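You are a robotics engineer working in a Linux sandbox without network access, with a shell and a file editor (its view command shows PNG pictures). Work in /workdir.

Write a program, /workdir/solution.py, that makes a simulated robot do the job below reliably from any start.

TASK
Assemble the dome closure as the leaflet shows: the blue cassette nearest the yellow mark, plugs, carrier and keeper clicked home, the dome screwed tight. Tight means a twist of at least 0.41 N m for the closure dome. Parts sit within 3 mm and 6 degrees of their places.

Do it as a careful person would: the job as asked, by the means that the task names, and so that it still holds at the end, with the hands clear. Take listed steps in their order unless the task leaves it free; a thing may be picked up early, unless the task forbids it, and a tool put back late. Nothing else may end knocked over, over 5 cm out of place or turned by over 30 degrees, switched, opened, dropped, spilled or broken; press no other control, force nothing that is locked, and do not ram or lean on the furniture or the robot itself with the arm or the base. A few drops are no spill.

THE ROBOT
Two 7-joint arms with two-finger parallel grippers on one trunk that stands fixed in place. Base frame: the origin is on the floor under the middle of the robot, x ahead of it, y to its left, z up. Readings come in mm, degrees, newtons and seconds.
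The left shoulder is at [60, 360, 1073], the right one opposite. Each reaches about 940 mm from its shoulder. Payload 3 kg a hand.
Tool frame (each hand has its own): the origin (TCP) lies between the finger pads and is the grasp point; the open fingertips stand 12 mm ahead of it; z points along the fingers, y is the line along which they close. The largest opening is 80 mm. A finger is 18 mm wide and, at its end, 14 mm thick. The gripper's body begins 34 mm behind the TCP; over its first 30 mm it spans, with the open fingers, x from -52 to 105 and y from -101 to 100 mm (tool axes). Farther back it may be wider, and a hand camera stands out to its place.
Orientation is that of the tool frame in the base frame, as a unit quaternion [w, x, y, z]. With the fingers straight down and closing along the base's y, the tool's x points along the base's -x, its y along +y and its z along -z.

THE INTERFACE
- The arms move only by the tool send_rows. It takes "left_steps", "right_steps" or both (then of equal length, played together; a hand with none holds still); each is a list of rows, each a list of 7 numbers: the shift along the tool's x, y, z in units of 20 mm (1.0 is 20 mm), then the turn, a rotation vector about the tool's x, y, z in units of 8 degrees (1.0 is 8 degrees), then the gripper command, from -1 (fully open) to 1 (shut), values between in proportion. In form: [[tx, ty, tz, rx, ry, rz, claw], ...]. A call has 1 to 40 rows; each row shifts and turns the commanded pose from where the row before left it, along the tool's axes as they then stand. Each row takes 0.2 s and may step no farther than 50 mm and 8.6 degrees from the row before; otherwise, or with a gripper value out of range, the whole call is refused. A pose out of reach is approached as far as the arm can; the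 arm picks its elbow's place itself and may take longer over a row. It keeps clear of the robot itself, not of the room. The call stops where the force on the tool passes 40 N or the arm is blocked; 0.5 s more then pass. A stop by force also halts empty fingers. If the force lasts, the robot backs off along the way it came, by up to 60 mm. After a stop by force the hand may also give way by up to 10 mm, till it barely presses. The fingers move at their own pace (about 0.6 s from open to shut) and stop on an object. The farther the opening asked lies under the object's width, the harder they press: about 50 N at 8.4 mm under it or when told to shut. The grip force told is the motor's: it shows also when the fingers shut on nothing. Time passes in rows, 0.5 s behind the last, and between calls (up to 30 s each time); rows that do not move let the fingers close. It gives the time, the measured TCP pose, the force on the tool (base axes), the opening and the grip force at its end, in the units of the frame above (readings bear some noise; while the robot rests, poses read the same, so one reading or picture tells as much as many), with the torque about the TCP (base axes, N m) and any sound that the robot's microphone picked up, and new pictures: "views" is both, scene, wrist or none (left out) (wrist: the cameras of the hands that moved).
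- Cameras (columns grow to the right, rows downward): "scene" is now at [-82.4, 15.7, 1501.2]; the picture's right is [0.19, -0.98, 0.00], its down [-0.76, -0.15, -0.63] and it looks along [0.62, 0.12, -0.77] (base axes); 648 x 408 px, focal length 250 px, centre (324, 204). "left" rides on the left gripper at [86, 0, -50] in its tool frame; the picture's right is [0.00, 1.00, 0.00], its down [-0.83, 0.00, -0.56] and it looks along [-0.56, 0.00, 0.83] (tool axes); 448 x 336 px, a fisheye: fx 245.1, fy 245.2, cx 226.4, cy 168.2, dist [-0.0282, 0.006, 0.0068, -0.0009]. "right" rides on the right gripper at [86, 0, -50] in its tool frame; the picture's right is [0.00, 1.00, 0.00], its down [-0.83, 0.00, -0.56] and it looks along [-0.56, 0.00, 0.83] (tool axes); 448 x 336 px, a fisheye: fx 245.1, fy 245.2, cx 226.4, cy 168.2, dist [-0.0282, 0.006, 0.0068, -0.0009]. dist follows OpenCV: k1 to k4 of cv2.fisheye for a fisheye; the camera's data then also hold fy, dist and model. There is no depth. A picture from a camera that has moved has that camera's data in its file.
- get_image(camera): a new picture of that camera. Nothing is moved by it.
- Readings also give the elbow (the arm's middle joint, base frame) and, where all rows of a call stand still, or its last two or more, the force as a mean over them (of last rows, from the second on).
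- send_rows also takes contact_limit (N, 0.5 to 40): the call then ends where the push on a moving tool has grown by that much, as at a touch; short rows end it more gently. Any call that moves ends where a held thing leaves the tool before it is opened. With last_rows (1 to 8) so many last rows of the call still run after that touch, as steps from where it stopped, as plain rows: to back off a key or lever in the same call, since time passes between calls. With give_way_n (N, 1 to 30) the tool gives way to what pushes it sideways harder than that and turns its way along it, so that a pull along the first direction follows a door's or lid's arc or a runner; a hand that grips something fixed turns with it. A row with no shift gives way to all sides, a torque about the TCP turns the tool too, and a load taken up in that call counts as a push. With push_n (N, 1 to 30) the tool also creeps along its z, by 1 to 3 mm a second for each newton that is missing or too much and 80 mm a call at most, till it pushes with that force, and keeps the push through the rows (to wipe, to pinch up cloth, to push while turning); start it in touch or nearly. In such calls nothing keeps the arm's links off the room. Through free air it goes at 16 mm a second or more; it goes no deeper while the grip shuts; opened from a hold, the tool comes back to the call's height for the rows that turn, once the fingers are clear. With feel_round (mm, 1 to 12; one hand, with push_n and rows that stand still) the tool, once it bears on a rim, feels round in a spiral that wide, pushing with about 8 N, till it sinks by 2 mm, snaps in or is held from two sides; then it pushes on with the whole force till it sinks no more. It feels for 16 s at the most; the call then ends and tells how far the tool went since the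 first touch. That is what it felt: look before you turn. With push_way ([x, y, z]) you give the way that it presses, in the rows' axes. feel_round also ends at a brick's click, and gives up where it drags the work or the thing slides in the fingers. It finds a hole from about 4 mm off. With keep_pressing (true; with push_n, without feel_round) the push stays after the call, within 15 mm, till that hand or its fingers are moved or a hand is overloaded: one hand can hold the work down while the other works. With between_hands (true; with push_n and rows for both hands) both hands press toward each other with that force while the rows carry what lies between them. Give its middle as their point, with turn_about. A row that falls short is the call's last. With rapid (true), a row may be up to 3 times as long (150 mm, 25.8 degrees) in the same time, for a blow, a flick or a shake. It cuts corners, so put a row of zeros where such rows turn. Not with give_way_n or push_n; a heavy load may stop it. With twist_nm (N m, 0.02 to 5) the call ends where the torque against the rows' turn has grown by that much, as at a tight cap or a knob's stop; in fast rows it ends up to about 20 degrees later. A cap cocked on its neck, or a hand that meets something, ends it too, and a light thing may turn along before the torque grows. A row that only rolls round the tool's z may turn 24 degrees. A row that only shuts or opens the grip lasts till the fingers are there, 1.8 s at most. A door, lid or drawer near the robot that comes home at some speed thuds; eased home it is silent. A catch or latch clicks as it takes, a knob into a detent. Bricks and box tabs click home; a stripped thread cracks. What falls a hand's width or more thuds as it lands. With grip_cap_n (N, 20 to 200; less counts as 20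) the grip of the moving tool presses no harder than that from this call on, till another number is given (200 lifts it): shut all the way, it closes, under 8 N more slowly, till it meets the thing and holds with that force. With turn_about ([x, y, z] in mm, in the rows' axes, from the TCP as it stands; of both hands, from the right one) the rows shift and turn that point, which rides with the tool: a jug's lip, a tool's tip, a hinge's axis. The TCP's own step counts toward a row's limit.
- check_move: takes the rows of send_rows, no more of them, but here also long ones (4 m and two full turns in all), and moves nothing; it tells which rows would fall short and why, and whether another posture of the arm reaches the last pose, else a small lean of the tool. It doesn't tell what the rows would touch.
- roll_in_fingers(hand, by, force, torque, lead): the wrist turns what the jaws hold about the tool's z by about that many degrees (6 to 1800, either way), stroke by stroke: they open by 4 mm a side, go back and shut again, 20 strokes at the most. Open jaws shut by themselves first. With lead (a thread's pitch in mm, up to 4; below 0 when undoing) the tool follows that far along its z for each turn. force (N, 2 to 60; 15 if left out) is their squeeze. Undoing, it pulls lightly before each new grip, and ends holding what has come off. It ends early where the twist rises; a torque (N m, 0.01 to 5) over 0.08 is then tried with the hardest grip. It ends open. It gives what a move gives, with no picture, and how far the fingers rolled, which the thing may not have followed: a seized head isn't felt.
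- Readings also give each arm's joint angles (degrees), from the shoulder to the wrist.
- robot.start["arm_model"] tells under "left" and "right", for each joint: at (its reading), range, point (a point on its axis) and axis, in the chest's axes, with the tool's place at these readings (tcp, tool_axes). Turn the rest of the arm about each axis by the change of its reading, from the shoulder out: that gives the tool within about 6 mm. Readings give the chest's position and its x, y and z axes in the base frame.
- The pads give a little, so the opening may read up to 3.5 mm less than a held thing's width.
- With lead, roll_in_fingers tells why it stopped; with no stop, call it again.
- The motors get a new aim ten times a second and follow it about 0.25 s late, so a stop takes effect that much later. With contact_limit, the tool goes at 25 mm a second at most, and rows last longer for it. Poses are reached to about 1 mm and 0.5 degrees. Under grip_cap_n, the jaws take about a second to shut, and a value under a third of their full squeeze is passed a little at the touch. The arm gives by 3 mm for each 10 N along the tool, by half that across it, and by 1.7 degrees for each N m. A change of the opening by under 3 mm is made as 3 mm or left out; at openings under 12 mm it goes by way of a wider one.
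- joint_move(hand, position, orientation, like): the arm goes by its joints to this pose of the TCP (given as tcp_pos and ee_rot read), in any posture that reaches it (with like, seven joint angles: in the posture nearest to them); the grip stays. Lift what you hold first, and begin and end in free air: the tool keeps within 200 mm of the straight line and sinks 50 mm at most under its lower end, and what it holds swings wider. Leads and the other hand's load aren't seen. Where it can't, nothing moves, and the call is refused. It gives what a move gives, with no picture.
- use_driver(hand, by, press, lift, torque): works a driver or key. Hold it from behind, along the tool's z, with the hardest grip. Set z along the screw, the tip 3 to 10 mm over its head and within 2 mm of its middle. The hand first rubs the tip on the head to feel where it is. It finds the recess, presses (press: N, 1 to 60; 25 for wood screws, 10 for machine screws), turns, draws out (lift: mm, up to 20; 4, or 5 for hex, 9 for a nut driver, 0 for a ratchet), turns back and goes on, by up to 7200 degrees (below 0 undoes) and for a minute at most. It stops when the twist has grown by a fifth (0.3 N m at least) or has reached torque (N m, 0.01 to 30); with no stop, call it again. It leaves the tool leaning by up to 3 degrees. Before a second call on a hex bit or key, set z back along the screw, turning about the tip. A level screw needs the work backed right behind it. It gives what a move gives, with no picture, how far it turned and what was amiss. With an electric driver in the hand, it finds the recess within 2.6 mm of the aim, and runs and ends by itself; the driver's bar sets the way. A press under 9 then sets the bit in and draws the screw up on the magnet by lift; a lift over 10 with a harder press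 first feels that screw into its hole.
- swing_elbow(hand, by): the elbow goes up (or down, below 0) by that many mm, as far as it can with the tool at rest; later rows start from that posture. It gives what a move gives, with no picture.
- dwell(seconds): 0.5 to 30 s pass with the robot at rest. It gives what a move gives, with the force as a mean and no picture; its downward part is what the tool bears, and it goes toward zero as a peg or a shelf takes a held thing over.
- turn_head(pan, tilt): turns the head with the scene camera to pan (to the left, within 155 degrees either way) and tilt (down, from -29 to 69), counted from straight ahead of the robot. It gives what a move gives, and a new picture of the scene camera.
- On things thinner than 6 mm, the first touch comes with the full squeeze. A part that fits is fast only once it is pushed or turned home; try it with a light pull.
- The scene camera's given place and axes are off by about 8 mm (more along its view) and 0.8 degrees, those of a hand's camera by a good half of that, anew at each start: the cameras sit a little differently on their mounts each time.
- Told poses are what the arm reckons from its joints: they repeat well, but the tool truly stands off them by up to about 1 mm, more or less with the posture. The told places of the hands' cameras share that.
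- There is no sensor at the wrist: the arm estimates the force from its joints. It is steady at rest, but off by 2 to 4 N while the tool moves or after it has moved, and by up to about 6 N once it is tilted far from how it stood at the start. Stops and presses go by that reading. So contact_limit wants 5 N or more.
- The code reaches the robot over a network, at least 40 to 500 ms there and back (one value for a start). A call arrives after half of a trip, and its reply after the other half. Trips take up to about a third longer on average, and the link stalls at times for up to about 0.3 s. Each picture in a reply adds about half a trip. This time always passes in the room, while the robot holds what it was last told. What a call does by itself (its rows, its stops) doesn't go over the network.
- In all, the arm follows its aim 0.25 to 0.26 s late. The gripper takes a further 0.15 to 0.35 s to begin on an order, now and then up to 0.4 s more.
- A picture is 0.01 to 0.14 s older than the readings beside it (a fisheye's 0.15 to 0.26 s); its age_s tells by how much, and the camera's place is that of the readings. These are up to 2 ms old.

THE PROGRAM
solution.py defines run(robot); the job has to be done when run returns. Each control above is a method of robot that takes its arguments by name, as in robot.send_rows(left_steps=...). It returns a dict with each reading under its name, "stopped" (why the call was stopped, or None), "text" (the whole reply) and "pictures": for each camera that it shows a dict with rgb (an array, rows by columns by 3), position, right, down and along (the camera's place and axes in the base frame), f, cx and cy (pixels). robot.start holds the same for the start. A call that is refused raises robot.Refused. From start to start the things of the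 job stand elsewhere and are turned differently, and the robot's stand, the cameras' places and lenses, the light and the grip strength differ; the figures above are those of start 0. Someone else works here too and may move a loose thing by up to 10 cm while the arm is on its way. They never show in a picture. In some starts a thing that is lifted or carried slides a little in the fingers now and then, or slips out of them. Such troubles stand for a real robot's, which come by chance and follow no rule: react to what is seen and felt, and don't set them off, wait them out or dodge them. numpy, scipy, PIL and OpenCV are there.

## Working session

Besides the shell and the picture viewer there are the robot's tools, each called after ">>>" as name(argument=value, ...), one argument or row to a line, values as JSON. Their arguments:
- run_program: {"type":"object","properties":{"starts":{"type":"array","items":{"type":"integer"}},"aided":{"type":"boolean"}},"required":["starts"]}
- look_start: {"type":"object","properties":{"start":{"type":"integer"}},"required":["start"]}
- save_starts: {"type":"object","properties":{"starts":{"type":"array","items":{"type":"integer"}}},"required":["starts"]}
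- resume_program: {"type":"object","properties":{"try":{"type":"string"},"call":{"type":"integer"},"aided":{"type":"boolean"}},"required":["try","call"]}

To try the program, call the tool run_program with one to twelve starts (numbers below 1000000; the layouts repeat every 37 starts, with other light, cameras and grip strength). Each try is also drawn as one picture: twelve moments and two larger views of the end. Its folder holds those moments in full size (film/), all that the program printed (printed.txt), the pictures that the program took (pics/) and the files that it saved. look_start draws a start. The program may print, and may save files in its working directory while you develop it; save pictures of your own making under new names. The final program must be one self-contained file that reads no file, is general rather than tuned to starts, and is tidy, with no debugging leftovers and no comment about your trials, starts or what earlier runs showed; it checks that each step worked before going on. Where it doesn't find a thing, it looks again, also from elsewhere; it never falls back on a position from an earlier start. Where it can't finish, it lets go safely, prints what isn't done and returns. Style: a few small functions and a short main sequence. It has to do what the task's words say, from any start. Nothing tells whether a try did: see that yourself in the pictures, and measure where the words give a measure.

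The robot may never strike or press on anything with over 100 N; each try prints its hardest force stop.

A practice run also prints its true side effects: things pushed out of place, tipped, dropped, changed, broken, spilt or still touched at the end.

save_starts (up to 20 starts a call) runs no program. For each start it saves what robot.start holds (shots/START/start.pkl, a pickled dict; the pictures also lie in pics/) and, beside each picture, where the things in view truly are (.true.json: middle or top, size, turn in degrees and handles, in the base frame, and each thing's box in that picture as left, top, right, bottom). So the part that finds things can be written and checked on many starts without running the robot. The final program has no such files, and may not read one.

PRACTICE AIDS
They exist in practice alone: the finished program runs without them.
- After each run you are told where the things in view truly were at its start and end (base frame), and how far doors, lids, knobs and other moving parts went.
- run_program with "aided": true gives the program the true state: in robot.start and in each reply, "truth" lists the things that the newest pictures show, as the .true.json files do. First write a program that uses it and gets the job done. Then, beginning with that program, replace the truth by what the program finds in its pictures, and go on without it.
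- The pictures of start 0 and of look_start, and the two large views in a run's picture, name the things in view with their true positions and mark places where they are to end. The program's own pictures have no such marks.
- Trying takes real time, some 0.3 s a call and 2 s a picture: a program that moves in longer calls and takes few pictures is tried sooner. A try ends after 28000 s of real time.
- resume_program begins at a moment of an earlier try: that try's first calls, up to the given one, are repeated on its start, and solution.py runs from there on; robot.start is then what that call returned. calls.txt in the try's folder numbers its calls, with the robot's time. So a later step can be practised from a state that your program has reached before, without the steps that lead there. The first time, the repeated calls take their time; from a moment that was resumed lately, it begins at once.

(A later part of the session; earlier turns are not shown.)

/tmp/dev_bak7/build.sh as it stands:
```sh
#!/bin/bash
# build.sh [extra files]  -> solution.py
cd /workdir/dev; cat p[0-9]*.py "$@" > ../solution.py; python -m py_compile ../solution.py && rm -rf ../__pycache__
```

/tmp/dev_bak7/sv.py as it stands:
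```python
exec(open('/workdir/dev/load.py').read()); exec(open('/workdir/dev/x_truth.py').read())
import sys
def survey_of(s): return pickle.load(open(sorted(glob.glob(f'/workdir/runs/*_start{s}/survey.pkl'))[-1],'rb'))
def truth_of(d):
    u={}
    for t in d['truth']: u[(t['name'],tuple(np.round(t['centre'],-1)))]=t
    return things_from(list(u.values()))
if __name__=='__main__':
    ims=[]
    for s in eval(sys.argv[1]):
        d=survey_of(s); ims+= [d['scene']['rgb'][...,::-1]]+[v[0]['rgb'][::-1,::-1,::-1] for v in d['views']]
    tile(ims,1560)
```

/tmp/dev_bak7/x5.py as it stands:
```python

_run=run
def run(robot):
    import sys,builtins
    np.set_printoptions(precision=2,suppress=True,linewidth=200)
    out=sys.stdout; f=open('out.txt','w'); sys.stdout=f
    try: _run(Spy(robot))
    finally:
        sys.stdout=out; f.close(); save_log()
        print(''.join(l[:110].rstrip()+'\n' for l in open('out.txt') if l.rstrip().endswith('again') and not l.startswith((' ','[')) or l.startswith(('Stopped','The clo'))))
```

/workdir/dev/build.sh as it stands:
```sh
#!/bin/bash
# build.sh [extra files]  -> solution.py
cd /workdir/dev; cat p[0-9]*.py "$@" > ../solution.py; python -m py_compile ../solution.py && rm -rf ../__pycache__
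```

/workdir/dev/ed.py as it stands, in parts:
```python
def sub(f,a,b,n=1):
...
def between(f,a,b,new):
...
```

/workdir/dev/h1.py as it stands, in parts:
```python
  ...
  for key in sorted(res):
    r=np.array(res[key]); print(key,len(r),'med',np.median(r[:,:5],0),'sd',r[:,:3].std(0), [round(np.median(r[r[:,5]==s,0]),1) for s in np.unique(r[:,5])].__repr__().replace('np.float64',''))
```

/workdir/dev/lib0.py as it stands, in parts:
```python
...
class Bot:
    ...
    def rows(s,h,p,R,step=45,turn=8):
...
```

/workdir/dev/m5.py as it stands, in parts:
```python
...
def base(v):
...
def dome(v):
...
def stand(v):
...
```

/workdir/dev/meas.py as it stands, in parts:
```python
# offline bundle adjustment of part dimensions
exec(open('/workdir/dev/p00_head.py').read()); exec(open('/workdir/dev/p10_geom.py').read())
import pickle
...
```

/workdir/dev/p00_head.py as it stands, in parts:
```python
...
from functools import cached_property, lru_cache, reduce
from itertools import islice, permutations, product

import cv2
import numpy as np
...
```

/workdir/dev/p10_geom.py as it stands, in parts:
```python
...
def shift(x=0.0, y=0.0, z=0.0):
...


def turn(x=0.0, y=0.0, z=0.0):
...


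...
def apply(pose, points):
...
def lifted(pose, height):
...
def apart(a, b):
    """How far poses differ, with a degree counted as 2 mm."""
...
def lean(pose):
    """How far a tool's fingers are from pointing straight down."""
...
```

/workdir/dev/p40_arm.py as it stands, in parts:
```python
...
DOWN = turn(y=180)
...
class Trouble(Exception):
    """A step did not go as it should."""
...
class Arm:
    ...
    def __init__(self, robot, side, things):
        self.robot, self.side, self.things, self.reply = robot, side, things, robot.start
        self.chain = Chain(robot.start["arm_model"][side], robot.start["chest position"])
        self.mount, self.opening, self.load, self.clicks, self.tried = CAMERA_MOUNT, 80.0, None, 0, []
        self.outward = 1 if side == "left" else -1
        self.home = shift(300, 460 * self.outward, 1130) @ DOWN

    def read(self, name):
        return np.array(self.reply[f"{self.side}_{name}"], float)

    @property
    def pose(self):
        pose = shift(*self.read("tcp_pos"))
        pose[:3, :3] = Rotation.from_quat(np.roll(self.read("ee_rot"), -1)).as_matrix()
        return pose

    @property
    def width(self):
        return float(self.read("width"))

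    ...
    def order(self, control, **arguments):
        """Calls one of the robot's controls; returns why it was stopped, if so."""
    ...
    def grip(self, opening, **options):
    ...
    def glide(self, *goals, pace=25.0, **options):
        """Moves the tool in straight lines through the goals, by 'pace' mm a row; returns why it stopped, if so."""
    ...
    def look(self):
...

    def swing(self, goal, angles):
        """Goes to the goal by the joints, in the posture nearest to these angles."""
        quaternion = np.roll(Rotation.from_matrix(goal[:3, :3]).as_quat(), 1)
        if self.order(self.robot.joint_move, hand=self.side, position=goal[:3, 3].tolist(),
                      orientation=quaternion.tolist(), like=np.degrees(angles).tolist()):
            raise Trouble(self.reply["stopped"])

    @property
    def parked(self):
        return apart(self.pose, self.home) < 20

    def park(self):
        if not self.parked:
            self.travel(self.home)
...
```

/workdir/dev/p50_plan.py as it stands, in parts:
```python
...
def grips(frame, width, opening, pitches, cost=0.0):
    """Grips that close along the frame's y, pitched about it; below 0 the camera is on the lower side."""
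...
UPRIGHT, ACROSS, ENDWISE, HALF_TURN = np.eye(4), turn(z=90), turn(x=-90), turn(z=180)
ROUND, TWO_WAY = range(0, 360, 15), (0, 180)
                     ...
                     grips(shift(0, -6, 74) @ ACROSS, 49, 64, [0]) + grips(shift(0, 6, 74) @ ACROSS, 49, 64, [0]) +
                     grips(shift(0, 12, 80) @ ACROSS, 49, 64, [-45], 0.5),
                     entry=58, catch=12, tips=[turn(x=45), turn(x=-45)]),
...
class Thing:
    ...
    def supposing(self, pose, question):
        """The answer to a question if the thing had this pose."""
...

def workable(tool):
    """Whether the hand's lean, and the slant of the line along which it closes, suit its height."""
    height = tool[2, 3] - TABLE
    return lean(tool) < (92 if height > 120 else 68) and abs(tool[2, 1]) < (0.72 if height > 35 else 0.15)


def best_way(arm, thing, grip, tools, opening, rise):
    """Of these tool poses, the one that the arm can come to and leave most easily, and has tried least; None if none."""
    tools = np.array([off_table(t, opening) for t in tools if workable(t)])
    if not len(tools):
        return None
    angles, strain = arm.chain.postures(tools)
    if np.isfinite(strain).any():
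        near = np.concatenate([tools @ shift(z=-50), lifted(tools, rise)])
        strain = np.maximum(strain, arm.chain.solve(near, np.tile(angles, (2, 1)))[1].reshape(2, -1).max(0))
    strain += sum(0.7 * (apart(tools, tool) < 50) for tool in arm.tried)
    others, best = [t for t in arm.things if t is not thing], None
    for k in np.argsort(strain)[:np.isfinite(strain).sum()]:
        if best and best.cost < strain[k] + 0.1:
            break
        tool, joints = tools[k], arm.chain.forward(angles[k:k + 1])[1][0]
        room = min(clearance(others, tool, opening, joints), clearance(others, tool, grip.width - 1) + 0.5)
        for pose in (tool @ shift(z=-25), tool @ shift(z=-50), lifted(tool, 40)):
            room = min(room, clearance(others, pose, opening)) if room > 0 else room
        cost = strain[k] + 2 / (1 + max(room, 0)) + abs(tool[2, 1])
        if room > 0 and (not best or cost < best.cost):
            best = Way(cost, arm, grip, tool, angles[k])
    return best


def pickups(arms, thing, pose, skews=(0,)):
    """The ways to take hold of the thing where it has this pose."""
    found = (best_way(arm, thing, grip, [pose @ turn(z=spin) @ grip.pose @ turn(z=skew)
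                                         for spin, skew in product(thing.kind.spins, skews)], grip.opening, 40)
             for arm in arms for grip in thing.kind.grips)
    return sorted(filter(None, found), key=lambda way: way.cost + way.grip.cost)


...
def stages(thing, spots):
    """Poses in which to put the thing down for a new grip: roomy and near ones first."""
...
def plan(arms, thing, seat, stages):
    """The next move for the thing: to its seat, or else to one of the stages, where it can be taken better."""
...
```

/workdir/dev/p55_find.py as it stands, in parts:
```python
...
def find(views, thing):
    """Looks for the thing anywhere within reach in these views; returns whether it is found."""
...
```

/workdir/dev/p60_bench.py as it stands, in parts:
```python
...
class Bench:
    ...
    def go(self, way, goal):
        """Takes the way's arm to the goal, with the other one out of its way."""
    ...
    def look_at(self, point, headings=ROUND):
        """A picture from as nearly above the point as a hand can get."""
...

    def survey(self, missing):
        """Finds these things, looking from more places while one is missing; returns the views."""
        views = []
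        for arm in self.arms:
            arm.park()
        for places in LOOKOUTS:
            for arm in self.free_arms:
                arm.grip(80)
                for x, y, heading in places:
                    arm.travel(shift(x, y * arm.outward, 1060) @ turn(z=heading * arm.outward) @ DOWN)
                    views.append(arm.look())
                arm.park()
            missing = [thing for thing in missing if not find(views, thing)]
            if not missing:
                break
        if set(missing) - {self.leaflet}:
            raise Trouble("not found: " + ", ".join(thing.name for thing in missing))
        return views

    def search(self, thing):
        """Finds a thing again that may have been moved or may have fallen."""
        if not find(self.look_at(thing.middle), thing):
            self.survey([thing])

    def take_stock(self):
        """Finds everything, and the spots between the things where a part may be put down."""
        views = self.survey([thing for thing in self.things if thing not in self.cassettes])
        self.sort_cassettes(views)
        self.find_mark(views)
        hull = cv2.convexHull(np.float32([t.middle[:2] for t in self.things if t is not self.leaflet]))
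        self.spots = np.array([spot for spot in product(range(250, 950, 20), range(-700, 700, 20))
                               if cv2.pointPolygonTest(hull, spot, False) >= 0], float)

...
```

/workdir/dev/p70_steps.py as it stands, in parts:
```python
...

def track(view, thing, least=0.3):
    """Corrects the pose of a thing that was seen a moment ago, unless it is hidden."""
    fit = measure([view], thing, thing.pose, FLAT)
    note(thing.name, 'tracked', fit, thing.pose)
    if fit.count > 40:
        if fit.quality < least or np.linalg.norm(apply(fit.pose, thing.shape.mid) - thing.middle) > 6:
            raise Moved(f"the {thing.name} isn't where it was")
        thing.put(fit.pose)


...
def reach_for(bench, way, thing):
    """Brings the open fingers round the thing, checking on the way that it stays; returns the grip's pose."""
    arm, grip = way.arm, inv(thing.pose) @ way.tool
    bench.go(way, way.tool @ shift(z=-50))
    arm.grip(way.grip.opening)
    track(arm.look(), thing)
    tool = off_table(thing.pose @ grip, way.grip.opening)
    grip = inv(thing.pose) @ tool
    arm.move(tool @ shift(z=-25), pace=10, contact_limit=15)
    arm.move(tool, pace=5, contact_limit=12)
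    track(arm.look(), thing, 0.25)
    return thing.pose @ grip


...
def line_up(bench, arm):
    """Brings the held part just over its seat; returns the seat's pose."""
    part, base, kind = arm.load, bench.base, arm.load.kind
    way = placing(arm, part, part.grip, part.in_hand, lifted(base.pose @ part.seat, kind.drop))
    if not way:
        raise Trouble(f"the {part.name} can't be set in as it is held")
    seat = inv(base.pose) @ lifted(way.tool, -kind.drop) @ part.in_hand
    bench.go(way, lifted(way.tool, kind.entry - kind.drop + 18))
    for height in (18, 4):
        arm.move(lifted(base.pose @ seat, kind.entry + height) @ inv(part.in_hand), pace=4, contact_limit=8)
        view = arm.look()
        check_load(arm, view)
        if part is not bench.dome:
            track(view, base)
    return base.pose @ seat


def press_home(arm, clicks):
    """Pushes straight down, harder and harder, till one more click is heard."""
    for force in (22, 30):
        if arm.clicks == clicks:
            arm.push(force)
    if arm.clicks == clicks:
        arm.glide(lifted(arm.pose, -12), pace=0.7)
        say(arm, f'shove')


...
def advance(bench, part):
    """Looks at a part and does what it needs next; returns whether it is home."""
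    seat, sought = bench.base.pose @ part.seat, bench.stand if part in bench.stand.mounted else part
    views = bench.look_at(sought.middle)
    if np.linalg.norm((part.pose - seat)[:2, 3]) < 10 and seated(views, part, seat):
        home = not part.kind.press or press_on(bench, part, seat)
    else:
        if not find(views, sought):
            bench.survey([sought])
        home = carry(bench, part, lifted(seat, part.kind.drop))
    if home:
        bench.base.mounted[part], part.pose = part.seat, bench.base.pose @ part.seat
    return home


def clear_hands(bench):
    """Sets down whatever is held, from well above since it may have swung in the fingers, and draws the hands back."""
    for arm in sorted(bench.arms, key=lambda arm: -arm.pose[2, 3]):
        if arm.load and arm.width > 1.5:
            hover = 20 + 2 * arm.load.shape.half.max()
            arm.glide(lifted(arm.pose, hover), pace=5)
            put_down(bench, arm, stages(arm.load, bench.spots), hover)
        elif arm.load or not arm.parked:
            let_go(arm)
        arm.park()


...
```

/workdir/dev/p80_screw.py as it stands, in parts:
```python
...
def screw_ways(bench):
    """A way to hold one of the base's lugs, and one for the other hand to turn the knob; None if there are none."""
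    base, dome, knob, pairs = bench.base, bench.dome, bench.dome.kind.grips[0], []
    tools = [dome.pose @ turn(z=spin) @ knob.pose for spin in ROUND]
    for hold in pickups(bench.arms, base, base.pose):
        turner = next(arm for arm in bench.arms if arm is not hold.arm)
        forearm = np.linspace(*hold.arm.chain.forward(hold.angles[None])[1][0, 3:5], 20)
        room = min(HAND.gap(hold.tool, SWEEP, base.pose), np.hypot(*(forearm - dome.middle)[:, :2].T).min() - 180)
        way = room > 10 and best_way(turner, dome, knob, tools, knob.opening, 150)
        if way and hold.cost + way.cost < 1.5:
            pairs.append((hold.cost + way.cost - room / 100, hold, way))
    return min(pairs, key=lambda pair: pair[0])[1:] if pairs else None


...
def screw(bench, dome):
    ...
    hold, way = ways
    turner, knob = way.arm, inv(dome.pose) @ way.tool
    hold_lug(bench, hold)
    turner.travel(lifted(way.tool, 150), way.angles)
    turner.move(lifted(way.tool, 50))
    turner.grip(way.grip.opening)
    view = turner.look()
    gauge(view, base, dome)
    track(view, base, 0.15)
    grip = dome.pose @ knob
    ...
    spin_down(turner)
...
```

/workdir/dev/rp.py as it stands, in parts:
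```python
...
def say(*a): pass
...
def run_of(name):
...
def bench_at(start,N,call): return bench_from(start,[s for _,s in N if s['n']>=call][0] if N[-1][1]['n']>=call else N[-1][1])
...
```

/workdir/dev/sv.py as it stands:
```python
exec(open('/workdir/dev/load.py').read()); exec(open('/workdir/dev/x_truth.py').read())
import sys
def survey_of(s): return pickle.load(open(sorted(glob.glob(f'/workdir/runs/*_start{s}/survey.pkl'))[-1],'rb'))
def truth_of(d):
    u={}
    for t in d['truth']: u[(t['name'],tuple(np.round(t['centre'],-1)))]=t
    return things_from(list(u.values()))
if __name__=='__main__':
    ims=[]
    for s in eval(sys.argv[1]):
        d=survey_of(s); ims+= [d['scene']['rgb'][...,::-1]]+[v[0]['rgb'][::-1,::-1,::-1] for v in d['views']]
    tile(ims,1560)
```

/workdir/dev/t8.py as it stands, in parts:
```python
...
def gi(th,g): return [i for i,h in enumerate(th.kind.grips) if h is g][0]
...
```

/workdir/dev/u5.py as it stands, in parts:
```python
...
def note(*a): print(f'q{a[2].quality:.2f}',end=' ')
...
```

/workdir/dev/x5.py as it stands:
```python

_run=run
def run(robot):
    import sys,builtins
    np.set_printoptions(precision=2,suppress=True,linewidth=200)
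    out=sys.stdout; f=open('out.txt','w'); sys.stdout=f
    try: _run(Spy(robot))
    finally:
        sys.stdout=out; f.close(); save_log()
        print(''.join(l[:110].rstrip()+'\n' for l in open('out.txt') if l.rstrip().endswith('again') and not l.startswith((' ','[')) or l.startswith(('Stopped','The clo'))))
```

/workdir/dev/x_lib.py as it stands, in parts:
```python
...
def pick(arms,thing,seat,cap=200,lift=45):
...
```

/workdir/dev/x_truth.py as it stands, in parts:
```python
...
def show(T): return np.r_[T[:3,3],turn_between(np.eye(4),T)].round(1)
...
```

```bash
cd /workdir; python3 - <<'E'
import cv2,glob,numpy as np
ims=[cv2.resize(cv2.imread(f),None,fx=0.4,fy=0.4,interpolation=cv2.INTER_AREA) for f in sorted(glob.glob('runs/035_*/sides.png'))]
ims=[cv2.copyMakeBorder(i,2,2,4,4,0) for i in ims]
cv2.imwrite('/tmp/a.png',np.vstack([np.hstack(ims[i:i+3]) for i in range(0,12,3)]))
E
```

```text
(no output)
```

View /tmp/a.png

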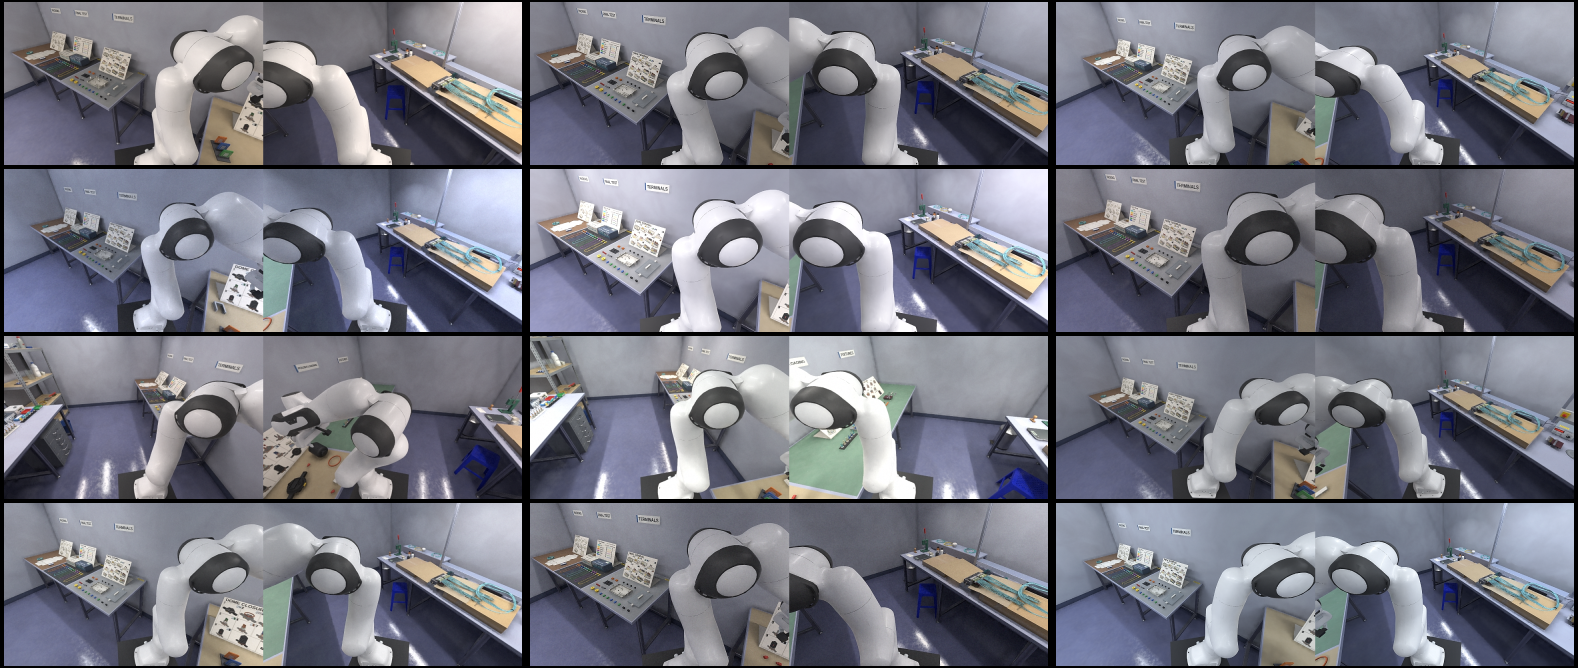

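```bash
cd /workdir/dev; export OMP_NUM_THREADS=1 OPENBLAS_NUM_THREADS=1; grep -n "spins\|ROUND\|TWO_WAY" p[0-9]*.py t8.py | cut -c1-170; cat t8.py
```

```text
p50_plan.py:6:# have fallen into its 'falls'; let go in one of its 'tips', it sinks onto a rest. It is alike in all its 'spins'.
p50_plan.py:10:Kind = namedtuple("Kind", "shape rests falls spins grips entry drop catch press tips",
p50_plan.py:22:ROUND, TWO_WAY = range(0, 360, 15), (0, 180)
p50_plan.py:25:    "stand": Kind(STAND, [UPRIGHT], [], TWO_WAY),
p50_plan.py:26:    "base": Kind(BASE, [UPRIGHT], [], TWO_WAY,
p50_plan.py:28:    "ring": Kind(RING, [UPRIGHT], [], ROUND,
p50_plan.py:30:    "plug": Kind(PLUG, [shift(z=7.9) @ turn(y=90)], [UPRIGHT, shift(z=21.1) @ turn(y=180)], ROUND,
p50_plan.py:36:    "carrier": Kind(CARRIER, [shift(z=15) @ turn(x=90), UPRIGHT], [shift(z=29) @ turn(y=90)], TWO_WAY,
p50_plan.py:42:    "cassette": Kind(CASSETTE, [shift(z=3) @ turn(x=90)], [shift(z=8)], TWO_WAY,
p50_plan.py:46:    "keeper": Kind(KEEPER, [UPRIGHT], [], TWO_WAY,
p50_plan.py:49:    "dome": Kind(DOME, [UPRIGHT, shift(z=47) @ turn(y=90)], [], ROUND,
p50_plan.py:131:                                         for spin, skew in product(thing.kind.spins, skews)], grip.opening, 40)
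p50_plan.py:138:    tools = [goal @ turn(z=s) @ inv(in_hand) for s in thing.kind.spins]
p55_find.py:103:        likes = [fit.pose @ turn(z=spin) for spin in (range(360) if thing.kind.spins is ROUND else thing.kind.spins)]
p60_bench.py:41:    def look_at(self, point, headings=ROUND):
p70_steps.py:213:    tools = [seat @ turn(z=spin) @ press.pose for spin in part.kind.spins]
p80_screw.py:13:    tools = [dome.pose @ turn(z=spin) @ knob.pose for spin in ROUND]
exec(open('/workdir/dev/sv.py').read().split("\nif __n"+"ame__")[0])
class R: pass
SEATS=[('ring',shift(z=52)),('plug0',shift(0,29,47.3)),('plug1',shift(0,-29,47.3)),('carrier',shift(z=44.3)),('green',shift(0,9,54)),('orange',shift(0,0,54)),('blue',shift(0,-9,54)),('keeper',shift(z=124.3)),('dome',shift(z=41))]
def hull_spots(T):
    P=np.array([t.middle[:2] for n,t in T.items() if n!='leaflet'],np.float32)
    H=cv2.convexHull(P)
    return np.array([(x,y) for x in range(250,950,20) for y in range(-600,600,20) if cv2.pointPolygonTest(H,(x,y),True)>=0],float)
def world(s):
    d=survey_of(s); r=R(); r.start=d['start']; T=truth_of(d); things=T['base'].things
    return T,[Arm(r,x,things) for x in('left','right')]
def gi(th,g): return [i for i,h in enumerate(th.kind.grips) if h is g][0]
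if __name__=='__main__':
  for s in eval(sys.argv[1]):
    T,arms=world(s); spots=hull_spots(T); out=[]; t0=time.time()
    for n,rel in SEATS:
        th=T[n]; seat=T['base'].pose@rel; txt=n[:2]+':'
        if len(sys.argv)<3 or n.rstrip('01') in sys.argv[2]:
          for k in range(4):
            m=plan(arms,th,seat,stages(th,spots))
            if not m: txt+='XX'; break
            txt+=f"{m.pick.arm.side[0]}{gi(th,m.pick.grip)}({m.cost:.1f})"
            th.pose=m.goal
            if m.goal is seat: break
          else: txt+='XX'
          out.append(txt)
        th.pose=T['base'].pose@shift(z=24) if n=='ring' else lifted(seat,-3) if 'plug' in n else seat
    print(s,f'{time.time()-t0:.0f}s',' '.join(out),flush=True)
```

```bash
cd /workdir/dev; export OMP_NUM_THREADS=1 OPENBLAS_NUM_THREADS=1; cat > /tmp/e.py <<'E'
import sys; sys.path.insert(0,'/workdir/dev')
from ed import *
f='p50_plan.py'
sub(f,"It is alike in all its 'spins'.","It looks the same in all its 'likes'.")
sub(f,'"shape rests falls spins grips entry drop catch press tips",\n                  defaults=([], (0,), [], 0, 0, 0, None, []))','"shape rests falls likes grips entry drop catch press tips",\n                  defaults=([], [np.eye(4)], [], 0, 0, 0, None, []))')
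sub(f,'ROUND, TWO_WAY = range(0, 360, 15), (0, 180)','''ROUND, TWO_WAY = [turn(z=angle) for angle in range(0, 360, 15)], [UPRIGHT, HALF_TURN]
EITHER_END = TWO_WAY + [shift(z=79.8) @ turn(x=180) @ like for like in TWO_WAY]''')
sub(f,'[shift(z=8)], TWO_WAY,','[shift(z=8)], EITHER_END,')
sub(f,'grips(shift(0, 12, 80) @ ACROSS, 49, 64, [-45], 0.5),','grips(shift(0, 12, 80) @ ACROSS, 49, 64, [-45], 0.5) + grips(shift(0, 11, 40) @ ACROSS, 49, 64, [-90]),')
sub(f,'''[pose @ turn(z=spin) @ grip.pose @ turn(z=skew)
                                         for spin, skew in product(thing.kind.spins, skews)]''','''[pose @ like @ grip.pose @ turn(z=skew)
                                         for like, skew in product(thing.kind.likes, skews)]''')
sub(f,'[goal @ turn(z=s) @ inv(in_hand) for s in thing.kind.spins]','[goal @ like @ inv(in_hand) for like in thing.kind.likes]')
between(f,'def workable(','def best_way(','''def workable(tool):
    """Whether the wrist is clear of both shoulders, and the hand's lean and its jaws' slant suit its height."""
    height, wrist = tool[2, 3] - TABLE, apply(tool, -200 * UP)
    return np.hypot(wrist[0] - 60, abs(wrist[1]) - 360) > 190 and \\
        lean(tool) < (92 if height > 120 else 68) and abs(tool[2, 1]) < (0.72 if height > 35 else 0.15)


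''')
sub(f,'''    strain += sum(0.7 * (apart(tools, tool) < 50) for tool in arm.tried)
''','''    for tool in arm.tried:
        strain += 0.5 * (apart(tools, tool) < 50) + 0.3 * (np.linalg.norm((tools - tool)[:, :3, 3], axis=1) < 50)
''')
sub('p55_find.py','''        likes = [fit.pose @ turn(z=spin) for spin in (range(360) if thing.kind.spins is ROUND else thing.kind.spins)]
''','''        likes = fit.pose @ np.array([turn(z=a) for a in range(360)] if thing.kind.likes is ROUND else thing.kind.likes)
''')
f='p60_bench.py'
between(f,'    def look_at(','    def survey(','''    def look_at(self, point, headings=range(0, 360, 15)):
        """A picture from as nearly above the point as a hand can easily get."""
        ways = []
        for rank, (back, height) in enumerate(((-20, 200), (60, 200), (-20, 320), (110, 320), (240, 320))):
            tools = [shift(*point[:2], TABLE + height) @ turn(z=heading) @ shift(-back) @ DOWN for heading in headings]
            for way in filter(None, (best_way(arm, None, Grip(None, 80, 80, 0), tools, 80, 0) for arm in self.free_arms)):
                ways.append((way.cost + 2 * rank + np.linalg.norm((way.arm.pose - way.tool)[:3, 3]) / 700, way))
        if not ways:
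            return []
        way = min(ways, key=itemgetter(0))[1]
        self.go(way, way.tool)
        way.arm.grip(80)
        return [way.arm.look()]

''')
between(f,'    def search(','    def take_stock(','''    def search(self, thing, views=None):
        """Finds a thing again that may have been moved or may have fallen, a cassette perhaps back into a slot."""
        if not find(views or self.look_at(thing.middle), thing):
            self.survey([thing])
            find(self.look_at(thing.middle), thing)
        for slot in SLOTS if thing in self.cassettes else []:
            if np.linalg.norm(apply(self.stand.pose @ slot, CASSETTE.mid) - thing.middle) < 10:
                self.stand.mounted[thing], thing.pose = slot, self.stand.pose @ slot

''')
sub('p00_head.py','from itertools import islice, permutations, product\n','from itertools import islice, permutations, product\nfrom operator import itemgetter\n')
f='p70_steps.py'
sub(f,'[seat @ turn(z=spin) @ press.pose for spin in part.kind.spins]','[seat @ like @ press.pose for like in part.kind.likes]')
sub(f,'''        if not find(views, sought):
            bench.survey([sought])
''','''        bench.search(sought, views)
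''')
sub(f,'if arm.load and arm.width > 1.5:','if arm.load and arm.grip(0) > 1.5:')
sub(f,'def track(view, thing, least=0.3):','def track(view, thing):')
sub(f,'fit.quality < least or','fit.quality < 0.2 or')
sub(f,'track(arm.look(), thing, 0.25)','track(arm.look(), thing)')
sub(f,'''    if arm.clicks == clicks:
        arm.glide(lifted(arm.pose, -12), pace=0.7)
        say(arm, f'shove')
''','''    for pace in (0.7, 1.8):
        if arm.clicks == clicks:
            arm.glide(lifted(arm.pose, -18), pace=pace)
            say(arm, f'shove')
''')
f='p80_screw.py'
sub(f,'[dome.pose @ turn(z=spin) @ knob.pose for spin in ROUND]','[dome.pose @ like @ knob.pose for like in ROUND]')
sub(f,'track(view, base, 0.15)','track(view, base)')
sub(f,'key=lambda pair: pair[0]','key=itemgetter(0)')
f='p40_arm.py'
sub(f,'shift(300, 460 * self.outward, 1130)','shift(300, 660 * self.outward, 1130)')
between(f,'    def swing(','    @property\n    def parked','''    def swing(self, goal, angles):
        """Goes to the goal by the joints, in the posture nearest to these angles; if that is refused, by rows."""
        quaternion = np.roll(Rotation.from_matrix(goal[:3, :3]).as_quat(), 1)
        try:
            stopped = self.order(self.robot.joint_move, hand=self.side, position=goal[:3, 3].tolist(),
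                                 orientation=quaternion.tolist(), like=np.degrees(angles).tolist())
        except Trouble:
            note('REFUSED', self.side, show(self.pose), show(goal))
            stopped = self.glide(goal, contact_limit=15)
        if stopped:
            raise Trouble(stopped)

''')
E
python3 /tmp/e.py; ./build.sh; cat > v4.py <<'E'
exec(open('rp.py').read())
import time
L,start,N=run_of('034_start55'); b=bench_at(start,N,511); c=b.T['orange cassette']
for yaw in range(0,360,45):
    p=shift(*c.middle)@turn(z=yaw)@shift(*-c.middle)@c.pose; t0=time.time()
    m=c.supposing(p,lambda:plan(b.arms,c,b.base.pose@c.seat,stages(c,b.spots)))
    print(yaw,p[:3,2].round(1),[(w.arm.side[0],gi(c,w.grip),round(w.cost,1)) for w in pickups(b.arms,c,p)], m and (gi(c,m.pick.grip),round(m.cost,1),show(m.goal)),round(time.time()-t0,1))
E
python3 v4.py | sed 's/np.float64//g'; (python3 t8.py "range(37,56)" > /tmp/t8a.txt 2>&1 &) ; python3 t8.py "range(56,74)" > /tmp/t8b.txt 2>&1; sleep 20; cat /tmp/t8a.txt /tmp/t8b.txt | grep -c . ; grep -h -E "XX|Error" /tmp/t8?.txt
```

```text
0 [-1.  -0.1  0. ] [('r', 3, (0.3)), ('l', 3, (0.4))] (3, (2.5), array([ 589.9, -180. ,  743. ,   69.3,  -69.3,  -69.3])) 4.3
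45 [-0.7 -0.8  0. ] [] None 0.7
90 [ 0.1 -1.   0. ] [('l', 3, (0.5)), ('r', 3, (0.6))] (3, (2.6), array([ 589.9, -180. ,  743. ,   69.3,  -69.3,  -69.3])) 3.4
135 [ 0.8 -0.7  0. ] [('l', 3, (0.2)), ('r', 3, (0.3))] (3, (2.4), array([ 589.9, -180. ,  743. ,   69.3,  -69.3,  -69.3])) 3.9
180 [1.  0.1 0. ] [('r', 3, (0.3)), ('l', 3, (0.4))] (3, (2.5), array([ 589.9, -180. ,  743. ,   69.3,  -69.3,  -69.3])) 4.3
225 [0.7 0.8 0. ] [] None 0.7
270 [-0.1  1.   0. ] [('l', 3, (0.5)), ('r', 3, (0.6))] (3, (2.6), array([ 589.9, -180. ,  743. ,   69.3,  -69.3,  -69.3])) 3.5
315 [-0.8  0.7  0. ] [('l', 3, (0.2)), ('r', 3, (0.3))] (3, (2.4), array([ 589.9, -180. ,  743. ,   69.3,  -69.3,  -69.3])) 3.7
Still running in the background as job /tmp/bash_jobs.1000/a4f067060d80 (pid 8294).
```

```bash
cat /tmp/t8a.txt /tmp/t8b.txt | grep -c . ; grep -h -E "XX|Error" /tmp/t8?.txt; grep -h -E "\(([4-9]|[1-9][0-9])\.[0-9]\)" /tmp/t8?.txt | cut -c1-220; grep -h "^56" /tmp/t8b.txt
```

```text
37
43 16s ri:r0(0.8) pl:l0(0.9) pl:r0(2.9) ca:l0(0.7) gr:r0(0.6) or:l1(0.7) bl:r0(0.8) ke:r0(0.7) do:XX
70 13s ri:r1(1.4) pl:l0(1.3) pl:l0(0.9) ca:r0(0.6) gr:l1(0.6) or:l1(0.8) bl:l1(0.8) ke:l0(0.6) do:XX
37 28s ri:r0(0.8) pl:l8(2.7)l0(1.7) pl:r0(1.5) ca:r9(1.7)l0(0.7) gr:r0(0.7) or:l1(1.0) bl:l1(1.1) ke:l2(0.9) do:l5(4.0)r3(0.4)
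39 23s ri:r0(0.8) pl:r9(2.2)l0(1.1) pl:r0(1.1) ca:r0(0.8) gr:r0(0.6) or:l1(0.7) bl:r0(0.8) ke:l1(2.5) do:r5(4.1)l2(0.4)
42 24s ri:r0(0.8) pl:l3(2.3)l0(1.1) pl:l0(1.2) ca:r0(2.4) gr:r0(0.6) or:l1(0.8) bl:r0(0.7) ke:r1(0.7) do:r5(4.2)l2(0.3)
47 49s ri:r0(0.8) pl:l9(2.5)r0(1.1) pl:l9(2.4)r0(1.1) ca:l2(3.0)r0(0.9) gr:l1(0.7) or:l1(0.7) bl:l1(0.8) ke:r0(0.7) do:l6(4.2)l2(0.3)
54 25s ri:r0(0.8) pl:l8(3.3)l0(1.4) pl:r6(4.9)r0(2.9) ca:r0(1.2) gr:l1(0.6) or:l0(0.7) bl:l0(0.7) ke:r0(0.7) do:r2(0.4)
56 83s ri:r0(1.2) pl:l8(2.9)l0(1.8) pl:r5(3.1)l0(1.6) ca:l0(1.4) gr:r0(0.6) or:r0(0.8) bl:r0(0.8) ke:l0(0.9) do:r3(0.9)
```

```bash
cd /workdir/dev; ./build.sh x_truth.py x_log.py x5.py
```

```text
(no output)
```

>>> run_program(
  starts=[55,56,60,61,62,63,64,65,66,70],
  aided=true,
)

```text
start 55: the program ran to its end; ended at 975 s after 568 calls; force stops 0; side effects: none; picture: runs/036_start55/film.png
truly, at the start (base frame, mm): closure base middle [578.0, 95.0, 766.0], turned 162.0 degrees; blue splice cassette middle [589.0, 241.0, 788.0], turned -99.0 degrees; orange splice cassette middle [630.0, 234.0, 788.0], turned -99.0 degrees; green splice cassette middle [547.0, 247.0, 788.0], turned -99.0 degrees; sealing ring middle [545.0, -222.0, 744.0], turned 19.0 degrees; port plug middle [748.0, 170.0, 748.0], turned 31.0 degrees; port plug middle [446.0, 190.0, 748.0], turned -80.0 degrees; cassette carrier middle [732.0, 275.0, 755.0], turned 161.0 degrees; cassette keeper middle [531.0, -33.0, 747.0], turned 70.0 degrees; closure dome middle [744.0, -147.0, 787.0], turned -50.0 degrees; slotted stand middle [589.0, 241.0, 753.0], turned -99.0 degrees
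truly, at the end (base frame, mm): closure base middle [577.0, 96.0, 766.0], turned 162.0 degrees; sealing ring middle [578.0, 95.0, 768.0], turned 164.0 degrees; closure dome middle [577.0, 96.0, 844.0], turned -57.0 degrees
ring: stopped (right hand): the held thing left the tool; the commanded pose is now the measured one; trying a
The closure is assembled and its dome is tight.

start 56: the program ran to its end; ended at 1698 s after 933 calls; force stops 4, the hardest at 42 N; side effects: none; picture: runs/036_start56/film.png
truly, at the start (base frame, mm): closure base middle [543.0, -271.0, 766.0], turned -74.0 degrees; blue splice cassette middle [586.0, -86.0, 788.0], turned -91.0 degrees; orange splice cassette middle [628.0, -87.0, 788.0], turned -91.0 degrees; green splice cassette middle [544.0, -85.0, 788.0], turned -91.0 degrees; sealing ring middle [417.0, -488.0, 744.0], turned 91.0 degrees; port plug middle [286.0, -288.0, 748.0], turned 51.0 degrees; port plug middle [598.0, -413.0, 748.0], turned 95.0 degrees; cassette carrier middle [360.0, -150.0, 755.0], turned -86.0 degrees; cassette keeper middle [304.0, -366.0, 747.0], turned -101.0 degrees; closure dome middle [582.0, -531.0, 787.0], turned 75.0 degrees; slotted stand middle [586.0, -86.0, 753.0], turned -91.0 degrees
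truly, at the end (base frame, mm): closure base middle [369.0, -161.0, 766.0], turned -90.0 degrees; sealing ring middle [368.0, -161.0, 768.0], turned -128.0 degrees; closure dome middle [369.0, -161.0, 844.0], turned -101.0 degrees
first plug: the right arm falls short; trying again
first plug: the right arm falls short; trying again
keeper: the left arm falls short; trying again
keeper: the left arm falls short; trying again
keeper: the left arm falls short; trying again
keeper: the left arm falls short; trying again
keeper: the left arm falls short; trying again
dome: the right arm falls short; trying again
The closure is assembled and its dome is tight.

start 60: the program ran to its end; ended at 1309 s after 639 calls; force stops 0; side effects: none; picture: runs/036_start60/film.png
truly, at the start (base frame, mm): closure base middle [594.0, 64.0, 766.0], turned -133.0 degrees; blue splice cassette middle [535.0, 227.0, 788.0], turned -73.0 degrees; orange splice cassette middle [575.0, 239.0, 788.0], turned -73.0 degrees; green splice cassette middle [494.0, 214.0, 788.0], turned -73.0 degrees; sealing ring middle [725.0, -190.0, 744.0], turned -137.0 degrees; port plug middle [674.0, 24.0, 748.0], turned -112.0 degrees; port plug middle [749.0, 85.0, 748.0], turned 124.0 degrees; cassette carrier middle [429.0, 128.0, 755.0], turned 158.0 degrees; cassette keeper middle [427.0, -12.0, 747.0], turned -59.0 degrees; closure dome middle [810.0, -40.0, 787.0], turned 34.0 degrees; slotted stand middle [535.0, 227.0, 753.0], turned -73.0 degrees; leaflet middle [819.0, 285.0, 873.0], turned -42.0 degrees
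truly, at the end (base frame, mm): closure base middle [595.0, 64.0, 766.0], turned -132.0 degrees; sealing ring middle [594.0, 64.0, 768.0], turned -134.0 degrees; closure dome middle [595.0, 64.0, 844.0], turned -34.0 degrees
ring: the ring isn't where it was; trying again
The closure is assembled and its dome is tight.

start 61: the program ran to its end; ended at 1247 s after 588 calls; force stops 0; side effects: none; picture: runs/036_start61/film.png
truly, at the start (base frame, mm): closure base middle [676.0, 169.0, 766.0], turned 28.0 degrees; blue splice cassette middle [542.0, 252.0, 788.0], turned -61.0 degrees; orange splice cassette middle [579.0, 272.0, 788.0], turned -61.0 degrees; green splice cassette middle [505.0, 232.0, 788.0], turned -61.0 degrees; sealing ring middle [786.0, -134.0, 744.0], turned 38.0 degrees; port plug middle [697.0, 41.0, 748.0], turned -119.0 degrees; port plug middle [748.0, -30.0, 748.0], turned 46.0 degrees; cassette carrier middle [572.0, -52.0, 755.0], turned 52.0 degrees; cassette keeper middle [774.0, 81.0, 747.0], turned 65.0 degrees; closure dome middle [893.0, -17.0, 787.0], turned -126.0 degrees; slotted stand middle [542.0, 252.0, 753.0], turned -61.0 degrees; leaflet middle [857.0, 355.0, 873.0], turned -38.0 degrees
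truly, at the end (base frame, mm): closure base middle [677.0, 170.0, 766.0], turned 27.0 degrees; sealing ring middle [677.0, 171.0, 768.0], turned 72.0 degrees; closure dome middle [677.0, 170.0, 844.0], turned 77.0 degrees
second plug: the second plug isn't where it was; trying again
keeper: the keeper isn't held as it should be; trying again
The closure is assembled and its dome is tight.

start 62: the program ran to its end; ended at 1149 s after 635 calls; force stops 0; side effects: none; picture: runs/036_start62/film.png
truly, at the start (base frame, mm): closure base middle [679.0, 17.0, 766.0], turned -48.0 degrees; blue splice cassette middle [616.0, 191.0, 788.0], turned -62.0 degrees; orange splice cassette middle [653.0, 211.0, 788.0], turned -62.0 degrees; green splice cassette middle [579.0, 171.0, 788.0], turned -62.0 degrees; sealing ring middle [542.0, -60.0, 744.0], turned -150.0 degrees; port plug middle [782.0, -195.0, 748.0], turned -161.0 degrees; port plug middle [835.0, 61.0, 748.0], turned -161.0 degrees; cassette carrier middle [469.0, 30.0, 755.0], turned -37.0 degrees; cassette keeper middle [706.0, -185.0, 747.0], turned -117.0 degrees; closure dome middle [876.0, -74.0, 812.0], turned -44.0 degrees; slotted stand middle [616.0, 191.0, 753.0], turned -62.0 degrees; leaflet middle [948.0, 208.0, 873.0], turned -35.0 degrees
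truly, at the end (base frame, mm): closure base middle [510.0, -19.0, 766.0], turned -90.0 degrees; sealing ring middle [510.0, -19.0, 768.0], turned -141.0 degrees; closure dome middle [510.0, -19.0, 844.0], turned -29.0 degrees
The closure is assembled and its dome is tight.

start 63: the program ran to its end; ended at 985 s after 580 calls; force stops 0; side effects: none; picture: runs/036_start63/film.png
truly, at the start (base frame, mm): closure base middle [520.0, 73.0, 766.0], turned -30.0 degrees; blue splice cassette middle [532.0, 230.0, 788.0], turned -81.0 degrees; orange splice cassette middle [573.0, 236.0, 788.0], turned -81.0 degrees; green splice cassette middle [490.0, 223.0, 788.0], turned -81.0 degrees; sealing ring middle [444.0, -160.0, 744.0], turned -81.0 degrees; port plug middle [413.0, 313.0, 748.0], turned -116.0 degrees; port plug middle [429.0, 263.0, 748.0], turned 44.0 degrees; cassette carrier middle [514.0, 328.0, 755.0], turned 96.0 degrees; cassette keeper middle [705.0, -3.0, 747.0], turned 0.0 degrees; closure dome middle [650.0, -171.0, 787.0], turned -100.0 degrees; slotted stand middle [532.0, 230.0, 753.0], turned -81.0 degrees; leaflet middle [880.0, 49.0, 873.0], turned -96.0 degrees
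truly, at the end (base frame, mm): closure base middle [521.0, 70.0, 766.0], turned -31.0 degrees; sealing ring middle [521.0, 70.0, 768.0], turned -68.0 degrees; closure dome middle [521.0, 70.0, 844.0], turned -43.0 degrees
The closure is assembled and its dome is tight.

start 64: the program ran to its end; ended at 1148 s after 559 calls; force stops 0; side effects: none; picture: runs/036_start64/film.png
truly, at the start (base frame, mm): closure base middle [586.0, 55.0, 766.0], turned -21.0 degrees; blue splice cassette middle [668.0, 219.0, 788.0], turned -85.0 degrees; orange splice cassette middle [710.0, 222.0, 788.0], turned -85.0 degrees; green splice cassette middle [626.0, 215.0, 788.0], turned -85.0 degrees; sealing ring middle [554.0, -182.0, 744.0], turned 23.0 degrees; port plug middle [735.0, -6.0, 748.0], turned 2.0 degrees; port plug middle [740.0, 33.0, 748.0], turned 122.0 degrees; cassette carrier middle [411.0, -34.0, 755.0], turned -97.0 degrees; cassette keeper middle [400.0, -149.0, 747.0], turned -48.0 degrees; closure dome middle [712.0, -194.0, 787.0], turned -1.0 degrees; slotted stand middle [668.0, 219.0, 753.0], turned -85.0 degrees
truly, at the end (base frame, mm): closure base middle [587.0, 55.0, 766.0], turned -22.0 degrees; sealing ring middle [587.0, 55.0, 768.0], turned 22.0 degrees; closure dome middle [587.0, 55.0, 844.0], turned -61.0 degrees
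The closure is assembled and its dome is tight.

start 65: the program ran to its end; ended at 1085 s after 634 calls; force stops 0; side effects: none; picture: runs/036_start65/film.png
truly, at the start (base frame, mm): closure base middle [596.0, 96.0, 766.0], turned 134.0 degrees; blue splice cassette middle [461.0, 227.0, 788.0], turned -35.0 degrees; orange splice cassette middle [485.0, 262.0, 788.0], turned -35.0 degrees; green splice cassette middle [437.0, 193.0, 788.0], turned -35.0 degrees; sealing ring middle [608.0, -111.0, 744.0], turned 51.0 degrees; port plug middle [332.0, 81.0, 748.0], turned 111.0 degrees; port plug middle [697.0, -58.0, 748.0], turned -107.0 degrees; cassette carrier middle [515.0, -25.0, 755.0], turned -145.0 degrees; cassette keeper middle [454.0, 74.0, 747.0], turned -178.0 degrees; closure dome middle [788.0, 12.0, 787.0], turned 132.0 degrees; leaflet middle [723.0, 371.0, 873.0], turned -41.0 degrees; slotted stand middle [461.0, 227.0, 753.0], turned -35.0 degrees
truly, at the end (base frame, mm): closure base middle [601.0, 102.0, 766.0], turned 132.0 degrees; sealing ring middle [600.0, 103.0, 768.0], turned 94.0 degrees; closure dome middle [601.0, 102.0, 844.0], turned 79.0 degrees
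first plug: the first plug doesn't go in; trying again
The closure is assembled and its dome is tight.

start 66: the program ran to its end; ended at 1011 s after 534 calls; force stops 0; side effects: none; picture: runs/036_start66/film.png
truly, at the start (base frame, mm): closure base middle [560.0, -5.0, 766.0], turned 178.0 degrees; blue splice cassette middle [617.0, 134.0, 788.0], turned -119.0 degrees; orange splice cassette middle [654.0, 113.0, 788.0], turned -119.0 degrees; green splice cassette middle [580.0, 154.0, 788.0], turned -119.0 degrees; sealing ring middle [541.0, -211.0, 744.0], turned 22.0 degrees; port plug middle [509.0, 114.0, 748.0], turned -11.0 degrees; port plug middle [727.0, 49.0, 748.0], turned 153.0 degrees; cassette carrier middle [565.0, 295.0, 755.0], turned 85.0 degrees; cassette keeper middle [470.0, 253.0, 747.0], turned -173.0 degrees; closure dome middle [753.0, -65.0, 787.0], turned 122.0 degrees; slotted stand middle [617.0, 134.0, 753.0], turned -119.0 degrees
truly, at the end (base frame, mm): closure base middle [562.0, -5.0, 766.0], turned 178.0 degrees; sealing ring middle [562.0, -5.0, 768.0], turned -4.0 degrees; closure dome middle [562.0, -5.0, 844.0], turned 62.0 degrees
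The closure is assembled and its dome is tight.

start 70: the program ran to its end; ended at 904 s after 529 calls; force stops 0; side effects: none; picture: runs/036_start70/film.png
truly, at the start (base frame, mm): closure base middle [675.0, 221.0, 766.0], turned 9.0 degrees; blue splice cassette middle [525.0, 328.0, 788.0], turned -19.0 degrees; orange splice cassette middle [539.0, 368.0, 788.0], turned -19.0 degrees; green splice cassette middle [512.0, 288.0, 788.0], turned -19.0 degrees; sealing ring middle [779.0, -87.0, 744.0], turned -65.0 degrees; port plug middle [654.0, -33.0, 748.0], turned -134.0 degrees; port plug middle [696.0, -15.0, 748.0], turned 21.0 degrees; cassette carrier middle [423.0, 186.0, 755.0], turned -117.0 degrees; cassette keeper middle [591.0, 66.0, 747.0], turned 94.0 degrees; closure dome middle [873.0, 101.0, 787.0], turned -128.0 degrees; slotted stand middle [525.0, 328.0, 753.0], turned -19.0 degrees; leaflet middle [893.0, 401.0, 873.0], turned -43.0 degrees
truly, at the end (base frame, mm): closure base middle [570.0, 62.0, 766.0], turned 0.0 degrees; sealing ring middle [570.0, 62.0, 768.0], turned -24.0 degrees; closure dome middle [570.0, 62.0, 844.0], turned -53.0 degrees
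The closure is assembled and its dome is tight.
```

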